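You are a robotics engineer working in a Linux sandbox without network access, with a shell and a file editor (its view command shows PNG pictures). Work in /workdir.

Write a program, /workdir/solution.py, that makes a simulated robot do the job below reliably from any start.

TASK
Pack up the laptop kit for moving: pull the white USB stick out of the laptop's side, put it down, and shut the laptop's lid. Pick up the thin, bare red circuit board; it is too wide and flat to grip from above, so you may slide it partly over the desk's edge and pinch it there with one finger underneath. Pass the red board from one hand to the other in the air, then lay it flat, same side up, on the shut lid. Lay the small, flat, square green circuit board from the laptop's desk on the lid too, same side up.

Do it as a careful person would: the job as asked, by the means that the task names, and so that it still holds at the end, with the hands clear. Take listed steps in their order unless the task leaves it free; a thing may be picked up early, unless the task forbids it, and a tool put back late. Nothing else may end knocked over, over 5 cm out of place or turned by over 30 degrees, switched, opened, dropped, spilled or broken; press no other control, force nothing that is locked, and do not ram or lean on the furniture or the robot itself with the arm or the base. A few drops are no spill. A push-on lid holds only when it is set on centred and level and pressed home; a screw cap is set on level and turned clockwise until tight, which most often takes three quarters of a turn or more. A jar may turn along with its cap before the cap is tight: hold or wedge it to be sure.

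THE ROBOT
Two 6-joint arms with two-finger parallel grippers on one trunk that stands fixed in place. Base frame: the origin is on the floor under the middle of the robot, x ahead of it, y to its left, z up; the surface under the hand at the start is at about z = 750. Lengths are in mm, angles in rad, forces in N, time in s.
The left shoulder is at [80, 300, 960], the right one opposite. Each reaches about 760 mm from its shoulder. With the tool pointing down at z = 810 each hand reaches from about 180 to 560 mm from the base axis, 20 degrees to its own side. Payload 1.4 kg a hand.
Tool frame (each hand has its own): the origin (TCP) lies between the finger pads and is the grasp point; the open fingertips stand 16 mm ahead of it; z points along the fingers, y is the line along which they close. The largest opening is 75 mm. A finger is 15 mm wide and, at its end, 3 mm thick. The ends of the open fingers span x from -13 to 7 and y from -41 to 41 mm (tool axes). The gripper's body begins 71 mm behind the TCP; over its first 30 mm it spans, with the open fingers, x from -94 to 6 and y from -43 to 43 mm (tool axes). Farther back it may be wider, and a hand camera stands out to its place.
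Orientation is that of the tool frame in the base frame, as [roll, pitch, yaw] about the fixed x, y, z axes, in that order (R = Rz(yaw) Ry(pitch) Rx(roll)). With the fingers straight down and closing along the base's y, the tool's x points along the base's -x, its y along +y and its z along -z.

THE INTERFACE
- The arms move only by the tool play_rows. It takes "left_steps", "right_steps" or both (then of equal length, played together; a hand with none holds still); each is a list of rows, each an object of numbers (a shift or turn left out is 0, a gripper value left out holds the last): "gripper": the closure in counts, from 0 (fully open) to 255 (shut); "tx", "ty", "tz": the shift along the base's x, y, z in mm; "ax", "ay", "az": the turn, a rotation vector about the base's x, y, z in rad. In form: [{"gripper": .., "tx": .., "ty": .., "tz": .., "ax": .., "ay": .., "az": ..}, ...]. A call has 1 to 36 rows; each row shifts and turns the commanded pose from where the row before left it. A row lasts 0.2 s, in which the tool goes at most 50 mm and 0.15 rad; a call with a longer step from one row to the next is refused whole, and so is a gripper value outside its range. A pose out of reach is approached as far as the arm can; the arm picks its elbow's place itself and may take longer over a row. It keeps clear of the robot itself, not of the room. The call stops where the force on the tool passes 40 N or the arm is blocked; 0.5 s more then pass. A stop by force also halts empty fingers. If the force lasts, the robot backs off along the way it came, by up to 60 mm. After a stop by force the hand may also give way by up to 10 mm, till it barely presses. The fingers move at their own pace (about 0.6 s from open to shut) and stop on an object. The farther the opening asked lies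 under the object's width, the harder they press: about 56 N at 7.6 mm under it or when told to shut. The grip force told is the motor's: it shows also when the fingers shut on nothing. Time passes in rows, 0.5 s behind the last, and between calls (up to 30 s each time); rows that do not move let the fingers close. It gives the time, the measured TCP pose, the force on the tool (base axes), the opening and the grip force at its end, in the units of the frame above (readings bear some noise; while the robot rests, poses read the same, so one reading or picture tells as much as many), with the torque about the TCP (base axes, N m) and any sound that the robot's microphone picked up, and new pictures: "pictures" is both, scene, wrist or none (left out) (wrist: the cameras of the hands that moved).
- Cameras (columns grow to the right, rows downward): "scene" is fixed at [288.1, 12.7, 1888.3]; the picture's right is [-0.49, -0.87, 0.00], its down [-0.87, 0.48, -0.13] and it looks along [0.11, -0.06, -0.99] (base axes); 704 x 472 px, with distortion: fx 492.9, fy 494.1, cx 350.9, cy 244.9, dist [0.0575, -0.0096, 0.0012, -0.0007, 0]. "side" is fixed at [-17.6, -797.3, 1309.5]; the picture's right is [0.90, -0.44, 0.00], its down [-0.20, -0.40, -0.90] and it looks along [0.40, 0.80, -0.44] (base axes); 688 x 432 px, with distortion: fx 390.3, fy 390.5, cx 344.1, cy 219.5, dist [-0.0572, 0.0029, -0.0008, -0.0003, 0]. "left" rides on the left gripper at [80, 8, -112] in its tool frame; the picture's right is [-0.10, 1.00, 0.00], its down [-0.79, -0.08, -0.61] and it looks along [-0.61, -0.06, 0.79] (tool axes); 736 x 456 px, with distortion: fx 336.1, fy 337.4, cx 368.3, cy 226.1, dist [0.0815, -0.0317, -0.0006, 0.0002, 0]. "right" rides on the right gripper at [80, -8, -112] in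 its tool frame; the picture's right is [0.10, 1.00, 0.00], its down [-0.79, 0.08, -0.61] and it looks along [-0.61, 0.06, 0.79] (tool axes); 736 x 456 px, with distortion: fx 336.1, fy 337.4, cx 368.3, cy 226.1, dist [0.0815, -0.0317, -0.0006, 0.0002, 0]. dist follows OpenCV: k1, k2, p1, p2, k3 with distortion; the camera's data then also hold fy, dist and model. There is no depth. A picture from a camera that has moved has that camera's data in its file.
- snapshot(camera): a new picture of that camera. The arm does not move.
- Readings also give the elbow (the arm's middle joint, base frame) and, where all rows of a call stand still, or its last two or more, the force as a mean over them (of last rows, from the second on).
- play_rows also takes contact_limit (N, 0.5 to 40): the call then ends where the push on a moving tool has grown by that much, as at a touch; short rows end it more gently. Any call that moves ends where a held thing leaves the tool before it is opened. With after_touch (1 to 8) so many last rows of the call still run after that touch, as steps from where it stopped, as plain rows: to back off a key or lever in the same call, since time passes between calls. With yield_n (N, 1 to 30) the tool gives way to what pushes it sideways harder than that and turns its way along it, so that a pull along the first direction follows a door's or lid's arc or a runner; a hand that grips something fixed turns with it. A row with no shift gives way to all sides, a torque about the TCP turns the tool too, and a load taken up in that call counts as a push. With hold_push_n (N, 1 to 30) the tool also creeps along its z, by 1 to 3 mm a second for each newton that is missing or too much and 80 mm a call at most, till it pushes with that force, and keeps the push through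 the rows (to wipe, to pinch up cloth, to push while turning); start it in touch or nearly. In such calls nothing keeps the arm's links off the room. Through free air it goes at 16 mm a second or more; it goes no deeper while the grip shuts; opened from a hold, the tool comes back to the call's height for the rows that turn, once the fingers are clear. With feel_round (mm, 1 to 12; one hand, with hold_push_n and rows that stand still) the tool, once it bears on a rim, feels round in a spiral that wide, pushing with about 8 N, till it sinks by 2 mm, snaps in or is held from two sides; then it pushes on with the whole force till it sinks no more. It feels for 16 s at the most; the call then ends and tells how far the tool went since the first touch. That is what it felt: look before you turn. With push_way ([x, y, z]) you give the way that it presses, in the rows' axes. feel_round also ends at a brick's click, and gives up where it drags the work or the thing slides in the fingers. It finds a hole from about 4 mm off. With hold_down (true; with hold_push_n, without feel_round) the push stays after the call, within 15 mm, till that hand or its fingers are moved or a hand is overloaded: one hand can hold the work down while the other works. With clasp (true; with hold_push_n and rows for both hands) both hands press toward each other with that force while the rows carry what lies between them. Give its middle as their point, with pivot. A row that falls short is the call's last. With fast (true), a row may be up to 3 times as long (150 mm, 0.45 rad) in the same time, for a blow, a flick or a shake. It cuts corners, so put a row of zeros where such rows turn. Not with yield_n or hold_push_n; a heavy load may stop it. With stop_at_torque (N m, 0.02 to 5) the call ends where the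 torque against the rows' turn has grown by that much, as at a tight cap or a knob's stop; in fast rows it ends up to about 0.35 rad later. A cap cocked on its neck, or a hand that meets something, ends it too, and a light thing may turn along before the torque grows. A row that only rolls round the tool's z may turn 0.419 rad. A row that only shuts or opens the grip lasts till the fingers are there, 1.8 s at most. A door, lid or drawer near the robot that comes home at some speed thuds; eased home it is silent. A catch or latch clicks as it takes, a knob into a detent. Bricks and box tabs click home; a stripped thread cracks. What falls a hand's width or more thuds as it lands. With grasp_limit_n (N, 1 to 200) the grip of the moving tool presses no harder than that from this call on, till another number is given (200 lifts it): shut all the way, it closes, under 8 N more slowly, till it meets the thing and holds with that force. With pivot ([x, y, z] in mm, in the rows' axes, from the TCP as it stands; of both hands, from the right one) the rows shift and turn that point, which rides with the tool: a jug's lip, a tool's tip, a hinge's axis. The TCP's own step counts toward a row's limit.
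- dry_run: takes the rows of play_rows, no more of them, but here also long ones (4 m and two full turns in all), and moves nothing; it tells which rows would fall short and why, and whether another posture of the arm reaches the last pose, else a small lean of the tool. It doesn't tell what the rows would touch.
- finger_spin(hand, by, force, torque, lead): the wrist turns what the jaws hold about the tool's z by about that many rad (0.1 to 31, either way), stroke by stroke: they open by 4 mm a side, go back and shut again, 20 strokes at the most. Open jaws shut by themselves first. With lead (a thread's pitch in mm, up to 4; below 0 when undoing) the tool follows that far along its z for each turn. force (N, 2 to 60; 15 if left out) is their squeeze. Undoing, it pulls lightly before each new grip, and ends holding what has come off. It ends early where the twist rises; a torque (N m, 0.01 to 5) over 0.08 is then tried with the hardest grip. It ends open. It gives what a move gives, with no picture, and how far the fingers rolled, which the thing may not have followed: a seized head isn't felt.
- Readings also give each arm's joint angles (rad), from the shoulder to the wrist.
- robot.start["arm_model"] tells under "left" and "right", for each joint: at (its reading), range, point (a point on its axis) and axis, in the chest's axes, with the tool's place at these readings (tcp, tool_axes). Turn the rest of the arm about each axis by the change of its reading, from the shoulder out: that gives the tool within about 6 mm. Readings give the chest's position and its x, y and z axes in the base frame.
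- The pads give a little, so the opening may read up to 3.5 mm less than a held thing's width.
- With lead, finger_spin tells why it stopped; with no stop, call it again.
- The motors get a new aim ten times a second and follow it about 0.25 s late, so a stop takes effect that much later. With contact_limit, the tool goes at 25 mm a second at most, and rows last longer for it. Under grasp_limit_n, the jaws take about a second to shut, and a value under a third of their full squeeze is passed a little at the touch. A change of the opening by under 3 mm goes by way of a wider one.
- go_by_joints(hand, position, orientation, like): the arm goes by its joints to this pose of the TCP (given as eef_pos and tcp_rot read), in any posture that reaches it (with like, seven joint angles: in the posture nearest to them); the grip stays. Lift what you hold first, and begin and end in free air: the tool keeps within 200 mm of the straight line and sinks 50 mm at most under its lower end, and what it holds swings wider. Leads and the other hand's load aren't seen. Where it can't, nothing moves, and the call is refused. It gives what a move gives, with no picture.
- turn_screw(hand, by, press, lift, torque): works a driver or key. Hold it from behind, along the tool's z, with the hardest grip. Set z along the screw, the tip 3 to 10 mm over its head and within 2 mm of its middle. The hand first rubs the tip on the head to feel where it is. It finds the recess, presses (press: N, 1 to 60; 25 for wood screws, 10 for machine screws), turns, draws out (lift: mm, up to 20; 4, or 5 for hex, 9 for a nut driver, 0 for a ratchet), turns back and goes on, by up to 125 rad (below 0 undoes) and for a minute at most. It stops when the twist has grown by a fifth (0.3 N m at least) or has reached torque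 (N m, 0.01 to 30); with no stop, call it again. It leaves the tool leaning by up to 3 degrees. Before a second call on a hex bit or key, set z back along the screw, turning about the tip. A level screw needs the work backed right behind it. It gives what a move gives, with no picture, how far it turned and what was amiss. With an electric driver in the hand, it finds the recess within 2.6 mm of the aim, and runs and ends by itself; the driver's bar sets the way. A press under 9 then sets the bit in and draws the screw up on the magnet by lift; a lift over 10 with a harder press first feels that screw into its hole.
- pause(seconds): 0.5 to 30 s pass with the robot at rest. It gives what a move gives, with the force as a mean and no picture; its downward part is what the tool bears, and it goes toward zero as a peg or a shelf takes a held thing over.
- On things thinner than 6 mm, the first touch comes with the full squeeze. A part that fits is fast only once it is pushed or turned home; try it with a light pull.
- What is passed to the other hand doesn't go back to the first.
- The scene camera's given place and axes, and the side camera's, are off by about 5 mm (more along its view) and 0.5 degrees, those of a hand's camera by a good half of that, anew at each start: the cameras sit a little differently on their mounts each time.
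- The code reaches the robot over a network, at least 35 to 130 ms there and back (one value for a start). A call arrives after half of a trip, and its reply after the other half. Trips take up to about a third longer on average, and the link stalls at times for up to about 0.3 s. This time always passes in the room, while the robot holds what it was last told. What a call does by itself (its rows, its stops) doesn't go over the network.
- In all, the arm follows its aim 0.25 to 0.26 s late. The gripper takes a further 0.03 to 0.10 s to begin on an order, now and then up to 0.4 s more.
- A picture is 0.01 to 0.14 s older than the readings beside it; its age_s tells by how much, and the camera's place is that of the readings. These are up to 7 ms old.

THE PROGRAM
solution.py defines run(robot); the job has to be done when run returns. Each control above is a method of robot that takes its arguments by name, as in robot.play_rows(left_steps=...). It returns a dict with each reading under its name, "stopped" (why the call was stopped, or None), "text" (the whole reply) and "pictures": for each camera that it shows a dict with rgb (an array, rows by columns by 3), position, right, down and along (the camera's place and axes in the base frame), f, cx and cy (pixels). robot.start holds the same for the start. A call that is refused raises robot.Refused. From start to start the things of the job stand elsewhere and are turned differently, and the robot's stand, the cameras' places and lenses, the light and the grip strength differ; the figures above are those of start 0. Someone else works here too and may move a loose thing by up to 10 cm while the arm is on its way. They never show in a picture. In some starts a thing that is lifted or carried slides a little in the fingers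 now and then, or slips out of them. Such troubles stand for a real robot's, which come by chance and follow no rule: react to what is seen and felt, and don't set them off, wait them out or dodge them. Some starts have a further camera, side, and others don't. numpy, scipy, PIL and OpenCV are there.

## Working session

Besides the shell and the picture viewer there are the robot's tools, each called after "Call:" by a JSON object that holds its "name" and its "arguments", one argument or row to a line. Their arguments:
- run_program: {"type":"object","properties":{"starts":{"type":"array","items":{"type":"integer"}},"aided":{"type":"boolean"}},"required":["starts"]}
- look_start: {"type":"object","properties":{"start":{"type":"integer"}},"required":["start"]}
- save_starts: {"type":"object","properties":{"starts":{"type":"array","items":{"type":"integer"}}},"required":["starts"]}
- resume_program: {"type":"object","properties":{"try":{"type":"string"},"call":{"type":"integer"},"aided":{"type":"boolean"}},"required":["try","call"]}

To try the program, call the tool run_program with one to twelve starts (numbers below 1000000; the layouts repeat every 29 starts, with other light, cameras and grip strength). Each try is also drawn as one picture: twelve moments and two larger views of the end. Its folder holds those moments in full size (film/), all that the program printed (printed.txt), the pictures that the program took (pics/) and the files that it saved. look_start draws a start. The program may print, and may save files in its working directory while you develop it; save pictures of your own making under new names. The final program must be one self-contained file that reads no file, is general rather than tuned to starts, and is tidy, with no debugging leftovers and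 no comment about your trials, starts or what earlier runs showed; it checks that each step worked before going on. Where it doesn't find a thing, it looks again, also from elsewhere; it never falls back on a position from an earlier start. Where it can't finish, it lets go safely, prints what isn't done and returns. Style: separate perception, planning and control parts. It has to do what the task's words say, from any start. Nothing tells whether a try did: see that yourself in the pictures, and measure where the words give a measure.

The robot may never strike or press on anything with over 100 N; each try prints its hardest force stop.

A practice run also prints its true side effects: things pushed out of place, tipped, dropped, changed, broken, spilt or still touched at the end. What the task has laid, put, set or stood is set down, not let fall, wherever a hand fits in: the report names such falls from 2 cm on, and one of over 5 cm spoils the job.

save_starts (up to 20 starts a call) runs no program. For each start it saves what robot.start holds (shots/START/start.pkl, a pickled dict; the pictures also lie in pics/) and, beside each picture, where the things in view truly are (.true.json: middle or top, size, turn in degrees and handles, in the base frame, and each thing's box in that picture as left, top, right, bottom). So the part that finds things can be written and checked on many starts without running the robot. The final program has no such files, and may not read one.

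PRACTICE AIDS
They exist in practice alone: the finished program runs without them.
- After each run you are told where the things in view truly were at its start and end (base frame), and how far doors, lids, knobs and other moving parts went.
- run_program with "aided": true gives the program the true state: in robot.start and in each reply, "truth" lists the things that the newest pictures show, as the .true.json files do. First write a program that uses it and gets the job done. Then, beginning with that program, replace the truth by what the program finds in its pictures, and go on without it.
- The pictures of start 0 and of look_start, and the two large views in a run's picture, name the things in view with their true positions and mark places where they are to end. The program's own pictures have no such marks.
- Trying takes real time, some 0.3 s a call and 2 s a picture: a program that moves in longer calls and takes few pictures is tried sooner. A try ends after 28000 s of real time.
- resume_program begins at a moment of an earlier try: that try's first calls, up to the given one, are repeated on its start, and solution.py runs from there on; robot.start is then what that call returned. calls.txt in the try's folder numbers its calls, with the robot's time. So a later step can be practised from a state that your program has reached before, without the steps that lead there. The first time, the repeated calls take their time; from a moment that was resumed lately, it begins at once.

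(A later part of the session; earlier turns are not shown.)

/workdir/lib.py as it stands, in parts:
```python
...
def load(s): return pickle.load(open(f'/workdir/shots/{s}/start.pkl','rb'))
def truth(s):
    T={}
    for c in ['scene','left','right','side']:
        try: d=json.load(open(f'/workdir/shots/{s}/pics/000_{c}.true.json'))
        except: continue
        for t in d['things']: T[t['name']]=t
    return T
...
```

View /workdir/start0/pics/000_scene.png

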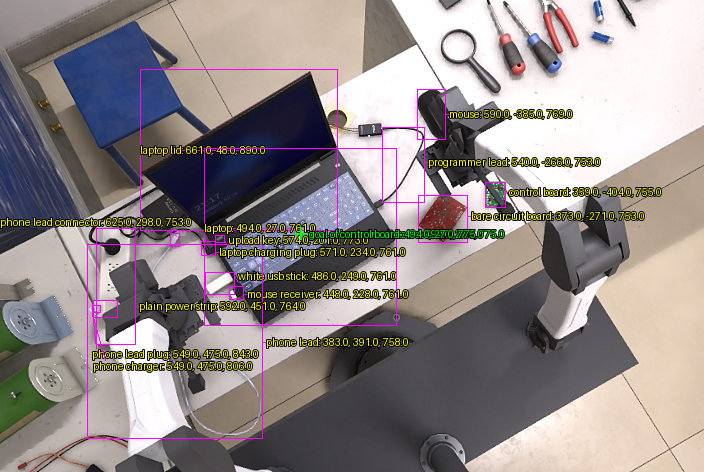

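View /workdir/start0/pics/000_side.png

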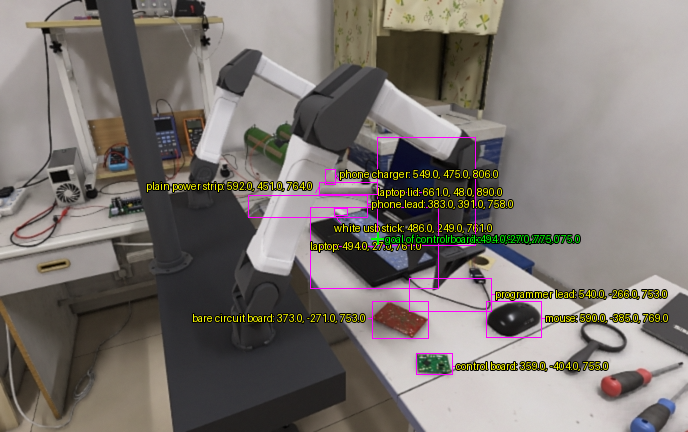

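```bash
cd /workdir && cat x1.py; echo -----; cat x2.py; echo ----; cat runs/005_start0/log.txt | cut -c1-220; echo; cat runs/007_start0/log.txt | cut -c1-200; cat runs/009_start0/log.txt | cut -c1-200; cat tab.py
```

```text
def run(robot):
    job=Job(robot);job.start0=robot.start
    log(os.path.exists('/workdir/lib.py'),os.getcwd())
    job.calibrate();tr(robot.start,'laptop','stick')
    for a in job.arms.values(): log(np.degrees(a.model.errors[:6]),a.model.errors[6:9],a.model.errors[15:])
    save(job,'cal')
    a=job.arms['left'];K=job.keyboard
    g=K@pose((-5.5,226,-4),turn(1.5708*Z)@DOWN)
    a.set_gap(46)
    job.travel(a,shifted(g,30*Z));st('hover',a);a.settle();st('settled',a);a.look();tr(a.reply,'stick')
    a.glide(g,step=8);st('down',a);a.settle();st('settled',a);a.look()
    a.set_gap(0,grasp_limit_n=40);st('grip',a);log(a.reply['text'])
    for k in range(1,6):
        a.glide(shifted(g,K[:3,1]*7*k),step=3);st('pull',a)
    a.look();tr(a.reply,'stick','laptop','receiver')
    a.glide(shifted(g,K[:3,1]*35-4*Z),step=3);st('lower',a)
    a.set_gap(40);st('open',a)
    a.glide(shifted(g,K[:3,1]*35+60*Z));a.look();tr(a.reply,'stick','laptop','receiver')
    save(job,'stick')
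-----
def run(robot):
    job=restore(robot,'/workdir/runs/005_start0/cal.pkl');a=job.arms['right']
    job.travel(a,pose((360,-300,810),DOWN));rec=[]
    def go(c,**k):
        a.play_commands([c],30.0);rec.append((c.copy(),a.readings.copy(),a.reply['right_eef_pos'],a.force))
    c=a.command.copy();go(c);go(c)
    for d,n in ((.15,14),(-.15,22),(.4,8),(-.4,8)):
        for i in range(n): c=c+np.radians(d);go(c)
    go(c);go(c)
    for d in (2,2,-2,-2,3,-3,1.5,-1.5,1.5,-1.5): c=c+np.radians(d);go(c);go(c)
    pickle.dump(rec,open('rec.pkl','wb'))
----
True /workdir/runs/005_start0
cal 14 [0.3 0.3 0.3 0.4 0.3 0.2 0.2 0.3 0.2 0.3 0.3 0.3 0.3 0.3] [504.6  38.4 773.4]
cal 14 [0.3 0.3 0.3 0.4 0.3 0.2 0.2 0.3 0.2 0.3 0.3 0.3 0.3 0.3] [504.6  38.4 773.4]
   truth {'name': 'white usb stick', 'centre': [486.0, 249.0, 761.0], 'yaw': 3.0, 'tilt': 90, 'foot_top_z': [756.0, 765.0]}
   truth {'name': 'laptop lid', 'centre': [661.0, 48.0, 890.0], 'now': 109.0}
   truth {'name': 'laptop', 'centre': [494.0, 27.0, 761.0], 'yaw': 3.0, 'tilt': 90, 'foot_top_z': [750.0, 772.0]}
   truth {'name': 'laptop charging plug', 'centre': [571.0, 234.0, 761.0], 'yaw': 3.0, 'tilt': 90, 'foot_top_z': [755.0, 766.0]}
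[-0.3 -0.8 -0.3 -0.6 -1.1  1.6] [-4.5  0.3  2.3] [ 0.3 -0.2 -0.6]
[-0.1 -0.6  0.  -0.4  0.6 -1.1] [-2.3  3.7  1.4] [-0.4 -0.1  0.2]
saved cal [36.6, 72.9]
hover t82.7 tool [485.7 268.6 800.2] miss [ 0.3 -4.9 -0.8 -0.2 -0.2  0. ] F [-8.5 -0.5  1. ] gap 46.2 0.0  
settled t85.9 tool [483.9 262.3 797.5] miss [ 2.1  1.4  1.8 -0.1 -0.2  0. ] F [ 6.1  0.6 -1.8] gap 46.2 0.0  
   truth {'name': 'white usb stick', 'centre': [486.0, 249.0, 761.0], 'yaw': 3.0, 'tilt': 90, 'foot_top_z': [756.0, 765.0]}
down t88.7 tool [484.6 262.3 768.5] miss [ 1.4  1.4  0.9 -0.1 -0.2  0.2] F [-0.2 -0.4  1.4] gap 46.2 0.1  
settled t91.8 tool [488.6 263.5 772.2] miss [-2.6  0.2 -2.8  0.   0.5  0.1] F [ 5.4 -0.1 -2.5] gap 46.2 0.1  
grip t94.8 tool [487.  264.4 772.2] miss [-1.1 -0.7 -2.8  0.   0.1 -0.1] F [-0.5  0.2  0.7] gap 22.9 32.5  
clock: 94.8
left_eef_pos: [484.4, 262.6, 771.4]
left_tcp_rot: [3.133, 0.019, -1.545]
left_force: [-0.5, 0.2, 0.7]
left_mean force: [0.13, -0.35, -0.78]
left_wrist_torque: [0.06, 0.0, 0.02]
left_finger_gap: 22.9
left_gripper_force: 32.5
left_joint angles: [-0.009, 0.803, 0.0, 1.555, 0.792, 1.59, 1.588]
left_elbow: [270.1, 300.6, 1142.7]
right_eef_pos: [327.7, -330.8, 896.2]
right_tcp_rot: [-3.14, 0.016, 3.14]
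right_force: [2.1, 0.5, 0.4]
right_mean force: [2.98, 0.24, -0.09]
right_wrist_torque: [0.01, 0.04, -0.05]
right_finger_gap: 75.1
right_gripper_force: 0.1
right_joint angles: [-0.099, 0.194, 0.0, 1.946, 0.986, 1.571, -0.098]
right_elbow: [130.2, -307.0, 1220.2]
left joints allow a turn about the tool's z of: [3.84, -0.349]
chest position: [-0.0, -0.2, 960.1]
chest axes: [[1.0, 0.0, 0.0], [0.0, 1.0, 0.0], [0.0, 0.0, 1.0]]
pull t96.6 tool [486.4 265.7 772.1] miss [-0.9  5.  -2.7  0.3  0.3 -0.2] F [ 4.3 -1.9 -0.7] gap 22.9 33.1  
pull t98.2 tool [486.4 266.4 771.9] miss [-1.3 11.3 -2.5  1.4  0.6  0.1] F [ 5.3 -3.3 -0.1] gap 22.9 33.1  
pull t99.7 tool [486.4 267.2 772. ] miss [-1.6 17.5 -2.6  2.3  0.8  0.3] F [ 4.3 -4.8  0.2] gap 22.9 33.2  
pull t101.3 tool [486.3 267.6 772. ] miss [-2.  24.1 -2.6  3.1  0.9  0.5] F [-1.4 -8.2  1.1] gap 22.9 33.4  
pull t102.9 tool [486.8 299.5 770.3] miss [-2.9 -0.8 -0.9  0.6  0.8 -0.7] F [-6.5 -0.8  1.6] gap 23.0 33.1  
   truth {'name': 'white usb stick', 'centre': [488.0, 286.0, 759.0], 'yaw': 5.0, 'tilt': 86, 'foot_top_z': [752.0, 765.0]}
   truth {'name': 'laptop lid', 'centre': [661.0, 48.0, 890.0], 'now': 109.2}
   truth {'name': 'laptop', 'centre': [494.0, 27.0, 761.0], 'yaw': 3.0, 'tilt': 90, 'foot_top_z': [750.0, 772.0]}
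   truth {'name': 'mouse receiver', 'centre': [448.0, 228.0, 761.0], 'yaw': 3.0, 'tilt': 90, 'foot_top_z': [757.0, 765.0]}
   truth {'name': 'laptop charging plug', 'centre': [571.0, 234.0, 761.0], 'yaw': 3.0, 'tilt': 90, 'foot_top_z': [755.0, 766.0]}
   truth {'name': 'laptop charging lead', 'centre': [671.0, 336.0, 770.0]}
   truth {'name': 'laptop power brick', 'centre': [692.0, 255.0, 764.0], 'yaw': 8.0, 'tilt': 0, 'foot_top_z': [750.0, 778.0]}
   truth {'name': 'laptop mains plug', 'centre': [669.0, 414.0, 803.0], 'yaw': -28.0, 'tilt': 0, 'foot_top_z': [778.0, 828.0]}
lower t105.7 tool [485.3 299.6 768.8] miss [-1.4 -1.  -3.4  0.3  0.5 -0.5] F [0.8 0.8 4. ] gap 23.0 33.9  
open t106.7 tool [484.1 299.5 767.1] miss [-0.2 -0.9 -1.7  0.3  0.5 -0.5] F [1.5 0.3 1.2] gap 40.3 0.1  
   truth {'name': 'white usb stick', 'centre': [486.0, 286.0, 754.0], 'yaw': 5.0, 'tilt': 90, 'foot_top_z': [750.0, 759.0]}
   truth {'name': 'laptop lid', 'centre': [661.0, 48.0, 890.0], 'now': 109.2}
   truth {'name': 'laptop', 'centre': [494.0, 27.0, 761.0], 'yaw': 3.0, 'tilt': 90, 'foot_top_z': [750.0, 772.0]}
   truth {'name': 'mouse receiver', 'centre': [448.0, 228.0, 761.0], 'yaw': 3.0, 'tilt': 90, 'foot_top_z': [757.0, 765.0]}
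   truth {'name': 'laptop charging plug', 'centre': [571.0, 234.0, 761.0], 'yaw': 3.0, 'tilt': 90, 'foot_top_z': [755.0, 766.0]}
   truth {'name': 'laptop charging lead', 'centre': [671.0, 336.0, 770.0]}
   truth {'name': 'laptop mains plug', 'centre': [669.0, 414.0, 803.0], 'yaw': -28.0, 'tilt': 0, 'foot_top_z': [778.0, 828.0]}
   truth {'name': 'laptop power brick', 'centre': [692.0, 255.0, 764.0], 'yaw': 8.0, 'tilt': 0, 'foot_top_z': [750.0, 778.0]}
saved stick [109.3, 72.9]

[[-78.4  -5.4  61.8]
 [-62.    6.8 -78.1]
 [ -0.  -99.6  -8.7]]
pre t115.1 tool [651.  278.4 949.6] miss [ 0.4 -0.5 -4.9 -0.2  0.4  0.1] F [-10.7  -3.6   2.2] gap 0.0 0.0  
hook t117.1 tool [710.2 205.5 942.1] miss [-0.1 -1.9 -5.8 -0.1  1.  -0. ] F [-10.   -0.5   2. ] gap 0.0 0.1  
   truth {'name': 'laptop lid', 'centre': [661.0, 48.0, 890.0], 'now': 109.2}
th 100 t119.1 tool [676.7 209.9 940.4] miss [-6.3 -8.6 12.4 -0.3 -2.  -3.3] F [ 3.4  0.5 -2.7] gap 0.0 0.1  
   truth {'name': 'laptop lid', 'centre': [647.0, 47.0, 894.0], 'now': 102.1}
th 85 t121.6 tool [635.7 215.4 950.8] miss [-10.6 -16.7  12.3  -1.9  -0.2  -4.4] F [12.6  3.7 -3.8] gap 0.0 0.1  
   truth {'name': 'laptop lid', 'centre': [624.0, 46.0, 898.0], 'now': 91.3}
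th 70 t124.1 tool [586.4 214.9 953.5] miss [-15.1 -19.4   5.9  -2.9   2.7  -3.5] F [ 5.2  3.7 -1.6] gap 0.0 0.1  
   truth {'name': 'laptop lid', 'centre': [593.0, 44.0, 895.0], 'now': 76.8}
th 55 t126.6 tool [532.6 205.1 942.7] miss [-14.5 -12.6  -4.1  -1.5   3.3  -1.9] F [11.5  3.8  0.8] gap 0.0 0.3  
   truth {'name': 'laptop lid', 'centre': [559.0, 42.0, 883.0], 'now': 59.5}
th 40 t129.1 tool [496.2 194.2 919.7] miss [-16.4  -4.   -9.3  -0.    4.2  -0.9] F [0.4 1.8 0.3] gap 0.0 0.1  
   truth {'name': 'laptop lid', 'centre': [536.0, 41.0, 867.0], 'now': 46.3}
th 25 t131.4 tool [457.6 188.9 877.4] miss [-7.3 -0.3 -2.8  0.4  2.2 -0.5] F [ 5.6 -0.2  0.5] gap 0.0 0.1  
   truth {'name': 'laptop lid', 'centre': [510.0, 39.0, 834.0], 'now': 26.7}
th 10 t133.5 tool [436.6 187.4 834.3] miss [-6.5 -0.  -3.8 -0.1  2.  -0.3] F [0.5 0.5 2.6] gap 0.0 0.1  
   truth {'name': 'laptop lid', 'centre': [498.0, 38.0, 804.0], 'now': 11.6}
th 0 t135.2 tool [428.6 187.3 801.6] miss [-5.2 -0.4 -3.2 -0.1  1.7 -0.2] F [-1.8  1.2  2.7] gap 0.0 0.0  
   truth {'name': 'laptop lid', 'centre': [495.0, 38.0, 781.0], 'now': 1.1}
press t136.5 tool [428.2 187.4 798.4] miss [-4.9 -0.4 -5.1 -0.1  1.5 -0.2] F [1.6 1.5 4.1] gap 0.0 0.2  
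[2.1 9.6 5.2 0.6 1.3 3.2] [-0.01, 0.04, -0.01] [ 15.   56.  189.9  47.5 141.7  80.6]
press t137.7 tool [427.9 187.4 798. ] miss [-4.6 -0.5 -9.7 -0.1  1.5 -0.2] F [-0.8  0.9  7.2] gap 0.0 0.1  
[ 2.1 16.3  7.  -7.8  1.3  3.2] [0.03, 0.06, -0.02] [ 15.   56.  190.1  47.3 141.7  80.6]
press t138.9 tool [427.9 187.4 798. ] miss [ -4.6  -0.5 -14.7  -0.1   1.5  -0.2] F [-0.2  0.6  8.6] gap 0.0 0.1  
[  2.1  23.2   9.7 -17.3   1.3   3.2] [0.04, 0.07, 0.03] [ 15.   56.  190.1  47.3 141.7  80.6]
press t140.1 tool [428.1 187.1 797.7] miss [ -4.7  -0.1 -19.4   0.3   1.4  -0.3] F [-1.5  1.2 11.3] gap 0.0 0.4  
[  3.3  29.   12.1 -25.6   5.3   3.2] [0.0, 0.08, -0.01] [ 14.8  56.2 190.1  47.1 141.   80.6]
[430.9 184.  783.3]
   truth {'name': 'laptop lid', 'centre': [495.0, 38.0, 779.0], 'now': -0.0}
   truth {'name': 'laptop lid', 'centre': [495.0, 38.0, 779.0], 'now': -0.0}
   truth {'name': 'laptop', 'centre': [494.0, 27.0, 761.0], 'yaw': 3.0, 'tilt': 90, 'foot_top_z': [750.0, 772.0]}
   truth {'name': 'laptop charging plug', 'centre': [571.0, 234.0, 761.0], 'yaw': 3.0, 'tilt': 90, 'foot_top_z': [755.0, 766.0]}
   truth {'name': 'laptop charging lead', 'centre': [671.0, 336.0, 770.0]}
saved lid [144.5, 72.9]
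   truth {'name': 'bare circuit board', 'centre': [373.0, -271.0, 753.0], 'yaw': -64.0, 'tilt': 0, 'foot_top_z': [750.0, 756.0]}
   truth {'name': 'control board', 'centre': [359.0, -404.0, 755.0], 'yaw': 150.0, 'tilt': 0, 'foot_top_z': [750.0, 760.0]}
down t150.3 tool [ 356.3 -404.8  766.5] miss [ 1.4 -0.6 -1.4 -0.2 -0.3 -0.2] F [1.9 0.4 4.2] gap 75.1 0.0  
grip t152.7 tool [ 355.8 -405.9  766.1] miss [ 1.9  0.5 -1.   0.2 -0.4 -0.2] F [-1.2  1.   2.9] gap 43.3 20.5  
lift t154.1 tool [ 358.4 -405.   790.3] miss [-0.6 -0.4  0.8 -0.1 -0.  -0.3] F [ 3.3 -0.3 -4.3] gap 43.3 22.5  
   truth {'name': 'control board', 'centre': [360.0, -406.0, 778.0], 'yaw': 150.0, 'tilt': 1, 'foot_top_z': [773.0, 783.0]}
   truth {'name': 'control board', 'centre': [422.0, -391.0, 755.0], 'yaw': 150.0, 'tilt': 0, 'foot_top_z': [750.0, 760.0]}
far tip [ 346.2 -284.3  762.9] [ 412.5 -251.5  751. ]
low t166.3 tool [ 381.1 -267.6  772.8] miss [ 0.3  0.9 -0.8 -0.   0.   0.1] F [ 0.1 -1.2  1.6] gap 74.7 0.0  
   truth {'name': 'bare circuit board', 'centre': [373.0, -271.0, 753.0], 'yaw': -64.0, 'tilt': 0, 'foot_top_z': [750.0, 756.0]}
pushed t168.9 tool [ 376.4 -270.7  772.2] miss [-5.8 -1.4 -0.2 -0.1  1.1  0.1] F [ 3.9  0.3 -0.4] gap 74.7 0.1  
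   truth {'name': 'bare circuit board', 'centre': [373.0, -271.0, 753.0], 'yaw': -64.0, 'tilt': 0, 'foot_top_z': [750.0, 756.0]}
level t172.7 tool [ 367.3 -274.3  767.1] miss [-1.   0.  -1.9 -0.2  0.2  0.1] F [3.2 1.  0. ] gap 74.7 0.0  
   truth {'name': 'bare circuit board', 'centre': [369.0, -273.0, 753.0], 'yaw': -63.0, 'tilt': 0, 'foot_top_z': [750.0, 756.0]}
grip t174.7 tool [ 366.7 -273.7  767.1] miss [-0.4 -0.6 -1.9 -0.2  0.1 -0.1] F [1.7 0.2 0.3] gap 69.4 20.3  
lift t176.1 tool [ 366.4 -274.3  791.2] miss [ 0.3  0.6  0.9 -0.  -0.4  0.1] F [ 0.  -0.5 -4.8] gap 69.4 20.5  
   truth {'name': 'bare circuit board', 'centre': [366.0, -274.0, 777.0], 'yaw': -64.0, 'tilt': 0, 'foot_top_z': [774.0, 780.0]}
saved lifted [144.5, 176.8]
back t178.3 tool [ 363.8 -274.1  767.3] miss [ 2.8  0.5 -0.2 -0.  -0.   0.1] F [0.3 0.2 1.3] gap 69.4 20.3  
slid t188.1 tool [ 277.  -415.7  768.5] miss [ 3.   0.7 -0.9  0.  -0.4  0.4] F [ 2.9  0.3 -2.2] gap 69.4 20.7  
   truth {'name': 'bare circuit board', 'centre': [278.0, -414.0, 754.0], 'yaw': 0.0, 'tilt': 0, 'foot_top_z': [751.0, 757.0]}
   truth {'name': 'bare circuit board', 'centre': [278.0, -414.0, 753.0], 'yaw': 0.0, 'tilt': 0, 'foot_top_z': [750.0, 756.0]}
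[[   1.     0.     0.   278.4]
 [  -0.     1.     0.  -414.9]
 [  -0.    -0.     1.   755.8]
 [   0.     0.     0.     1. ]]
saved edge [144.5, 191.9]
import json,glob,pickle,numpy as np
names=set()
for s in range(40):
    T={}
    for c in ['scene','left','right','side']:
        try: d=json.load(open(f'shots/{s}/pics/000_{c}.true.json'))
        except: continue
        for t in d['things']: T[t['name']]=t
    names|=set(T)
    st=pickle.load(open(f'shots/{s}/start.pkl','rb'))
    def f(n):
        t=T.get(n)
        if not t: return n[:5]+' -'
        return f"{n[:5]} {[int(x) for x in t['centre']]} y{t.get('yaw')}"
    l=T['laptop lid']
    print(s,f('laptop'),f('white usb stick'),'lid',l['now'],f('bare circuit board'),f('control board'),f('mouse'))
print(names)
for s in range(40):
    st=pickle.load(open(f'shots/{s}/start.pkl','rb'))
    p=st['pictures']
    print(s,st['left_eef_pos'],st['right_eef_pos'],p['scene']['position'],p['scene']['rgb'].shape,p['scene']['f'],p['left']['rgb'].shape,p['left']['f'],p['side']['position'] if 'side' in p else None)
```

```bash
cd /workdir && python3 - <<'E'
from lib import *
for s in range(29):
    T=truth(s)
    def g(n):
        t=T.get(n); return None if t is None else (int(t['centre'][0]),int(t['centre'][1]),int(t.get('yaw',0)))
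    print(s,g('laptop'),'red',g('bare circuit board'),'green',g('control board'),'mouse',g('mouse'), 'side' in load(s)['pictures'])
E
python3 - <<'E'
import pickle
d=pickle.load(open('/workdir/shots/0/start.pkl','rb'))
print(d.keys()); print(d['text'][:1500] if 'text' in d else ''); print(d['arm_model']['right'])
E
```

```text
0 (494, 27, 3) red (373, -271, -64) green (359, -404, 150) mouse (590, -385, 0) True
1 (494, 27, 3) red (373, -243, 151) green (353, -357, -137) mouse (590, -385, 0) True
2 (494, -23, 3) red (326, -349, 12) green (445, -436, -12) mouse (590, -435, 0) True
3 (494, 77, 3) red (354, -196, -69) green (310, -330, 87) mouse (590, -335, 0) True
4 (494, 77, 3) red (373, -197, 153) green (346, -313, -38) mouse (590, -335, 0) True
5 (494, 27, 3) red (345, -293, -153) green (469, -358, 176) mouse (590, -385, 0) True
6 (444, 27, 3) red (269, -273, -94) green (368, -400, -171) mouse (540, -385, 0) True
7 (494, -23, 3) red (368, -294, -31) green (390, -404, 167) mouse (590, -435, 0) True
8 (494, 77, 3) red (416, -218, 178) green (326, -320, -50) mouse (590, -335, 0) True
9 (494, 77, 3) red (360, -203, 17) green (349, -310, -54) mouse (590, -335, 0) True
10 (444, -23, 3) red (347, -344, -5) green (364, -447, -87) mouse (540, -435, 0) True
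11 (494, -23, 3) red (309, -332, 113) green (409, -365, -81) mouse (590, -435, 0) True
12 (494, 27, 3) red (316, -290, 168) green (335, -402, 76) mouse (590, -385, 0) True
13 (494, -23, 3) red (372, -294, 153) green (442, -444, -132) mouse (590, -435, 0) True
14 (494, 27, 3) red (331, -272, -135) green (298, -403, -113) mouse (590, -385, 0) True
15 (444, 27, 3) red (292, -363, 169) green (408, -404, 84) mouse (540, -385, 0) True
16 (444, 27, 3) red (329, -285, 63) green (281, -408, -15) mouse (540, -385, 0) True
17 (444, 27, 3) red (257, -273, 17) green (383, -256, -110) mouse (540, -385, 0) True
18 (444, -23, 3) red (357, -414, 43) green (247, -391, -25) mouse (540, -435, 0) True
19 (494, -23, 3) red (420, -332, -96) green (292, -410, -43) mouse (590, -435, 0) True
20 (494, 27, 3) red (343, -247, 63) green (347, -382, -134) mouse (590, -385, 0) True
21 (444, 77, 3) red (251, -227, -89) green (346, -309, -14) mouse (540, -335, 0) True
22 (494, 27, 3) red (303, -272, -5) green (290, -377, -16) mouse (590, -385, 0) True
23 (444, 27, 3) red (348, -338, 90) green (255, -290, 92) mouse (540, -385, 0) True
24 (444, 27, 3) red (274, -256, 11) green (315, -397, 18) mouse (540, -385, 0) True
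25 (444, 27, 3) red (338, -291, -178) green (418, -392, 174) mouse (540, -385, 0) True
26 (494, 77, 3) red (359, -194, -137) green (447, -336, -4) mouse (590, -335, 0) True
27 (494, -23, 3) red (375, -383, 96) green (289, -450, 71) mouse (590, -435, 0) True
28 (494, -23, 3) red (320, -332, -70) green (413, -443, 33) mouse (590, -435, 0) True
dict_keys(['stopped', 'text', 'clock', 'left_eef_pos', 'left_tcp_rot', 'left_force', 'left_wrist_torque', 'left_finger_gap', 'left_gripper_force', 'left_joint angles', 'left_elbow', 'right_eef_pos', 'right_tcp_rot', 'right_force', 'right_wrist_torque', 'right_finger_gap', 'right_gripper_force', 'right_joint angles', 'right_elbow', 'chest position', 'chest axes', 'pictures', 'arm_model'])
clock: 0.0
left_eef_pos: [396.9, 302.3, 885.1]
left_tcp_rot: [3.138, 0.0, 3.14]
left_force: [0.4, -0.2, 0.7]
left_wrist_torque: [-0.01, 0.01, 0.01]
left_finger_gap: 75.2
left_gripper_force: 0.0
left_joint angles: [-0.003, 0.466, 0.0, 1.628, 1.047, 1.574, -0.005]
left_elbow: [199.7, 302.5, 1197.9]
right_eef_pos: [397.1, -301.9, 884.5]
right_tcp_rot: [-3.14, 0.0, 3.142]
right_force: [0.2, -0.6, -0.3]
right_wrist_torque: [0.02, -0.02, 0.02]
right_finger_gap: 75.1
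right_gripper_force: 0.0
right_joint angles: [-0.005, 0.466, 0.0, 1.63, 1.045, 1.573, -0.005]
right_elbow: [197.3, -301.5, 1196.1]
chest position: [-0.0, -0.2, 960.1]
chest axes: [[1.0, 0.0, 0.0], [0.0, 1.0, 0.0], [0.0, 0.0, 1.0]]
{'at': [-0.00436, 0.46688, 0.0, 1.62979, 1.04475, 1.57272, -0.00489], 'range': [[-2.58309, 3.01942], [-1.53589, 2.05949], [0.0, 0.0], [0.03491, 3.05433], [-1.53589, 1.53589], [0.03491, 3.10669], [-2.05949, 2.05949]], 'point': [[60.0, -300.0, -40.9], [80.0, -300.1, 0.0], [80.0, -300.1, 0.0], [198.8, -300.6, 235.8], [440.8, -301.6, 164.7], [480.3, -301.8, 90.7], [440.8, -301.7, 55.4]], 'axis': [[0.0, 0.0, 1.0], [0.0044, 1.0, 0.0], [0.0, 0.0, 0.0], [0.0044, 1.0, 0.0], [0.0044, 1.0, 0.0], [-1.0, 0.0044, -0.0002], [0.0002, -0.0019, -1.0]], 'slides': [False, False, False, False, False, False, False], 'tcp': [396.9, -302.0, -75.7], 'tool_axes': [[-1.0, -0.0005, -0.0002], [-0.0005, 1.0, -0.0019], [0.0002, -0.0019, -1.0]]}
```

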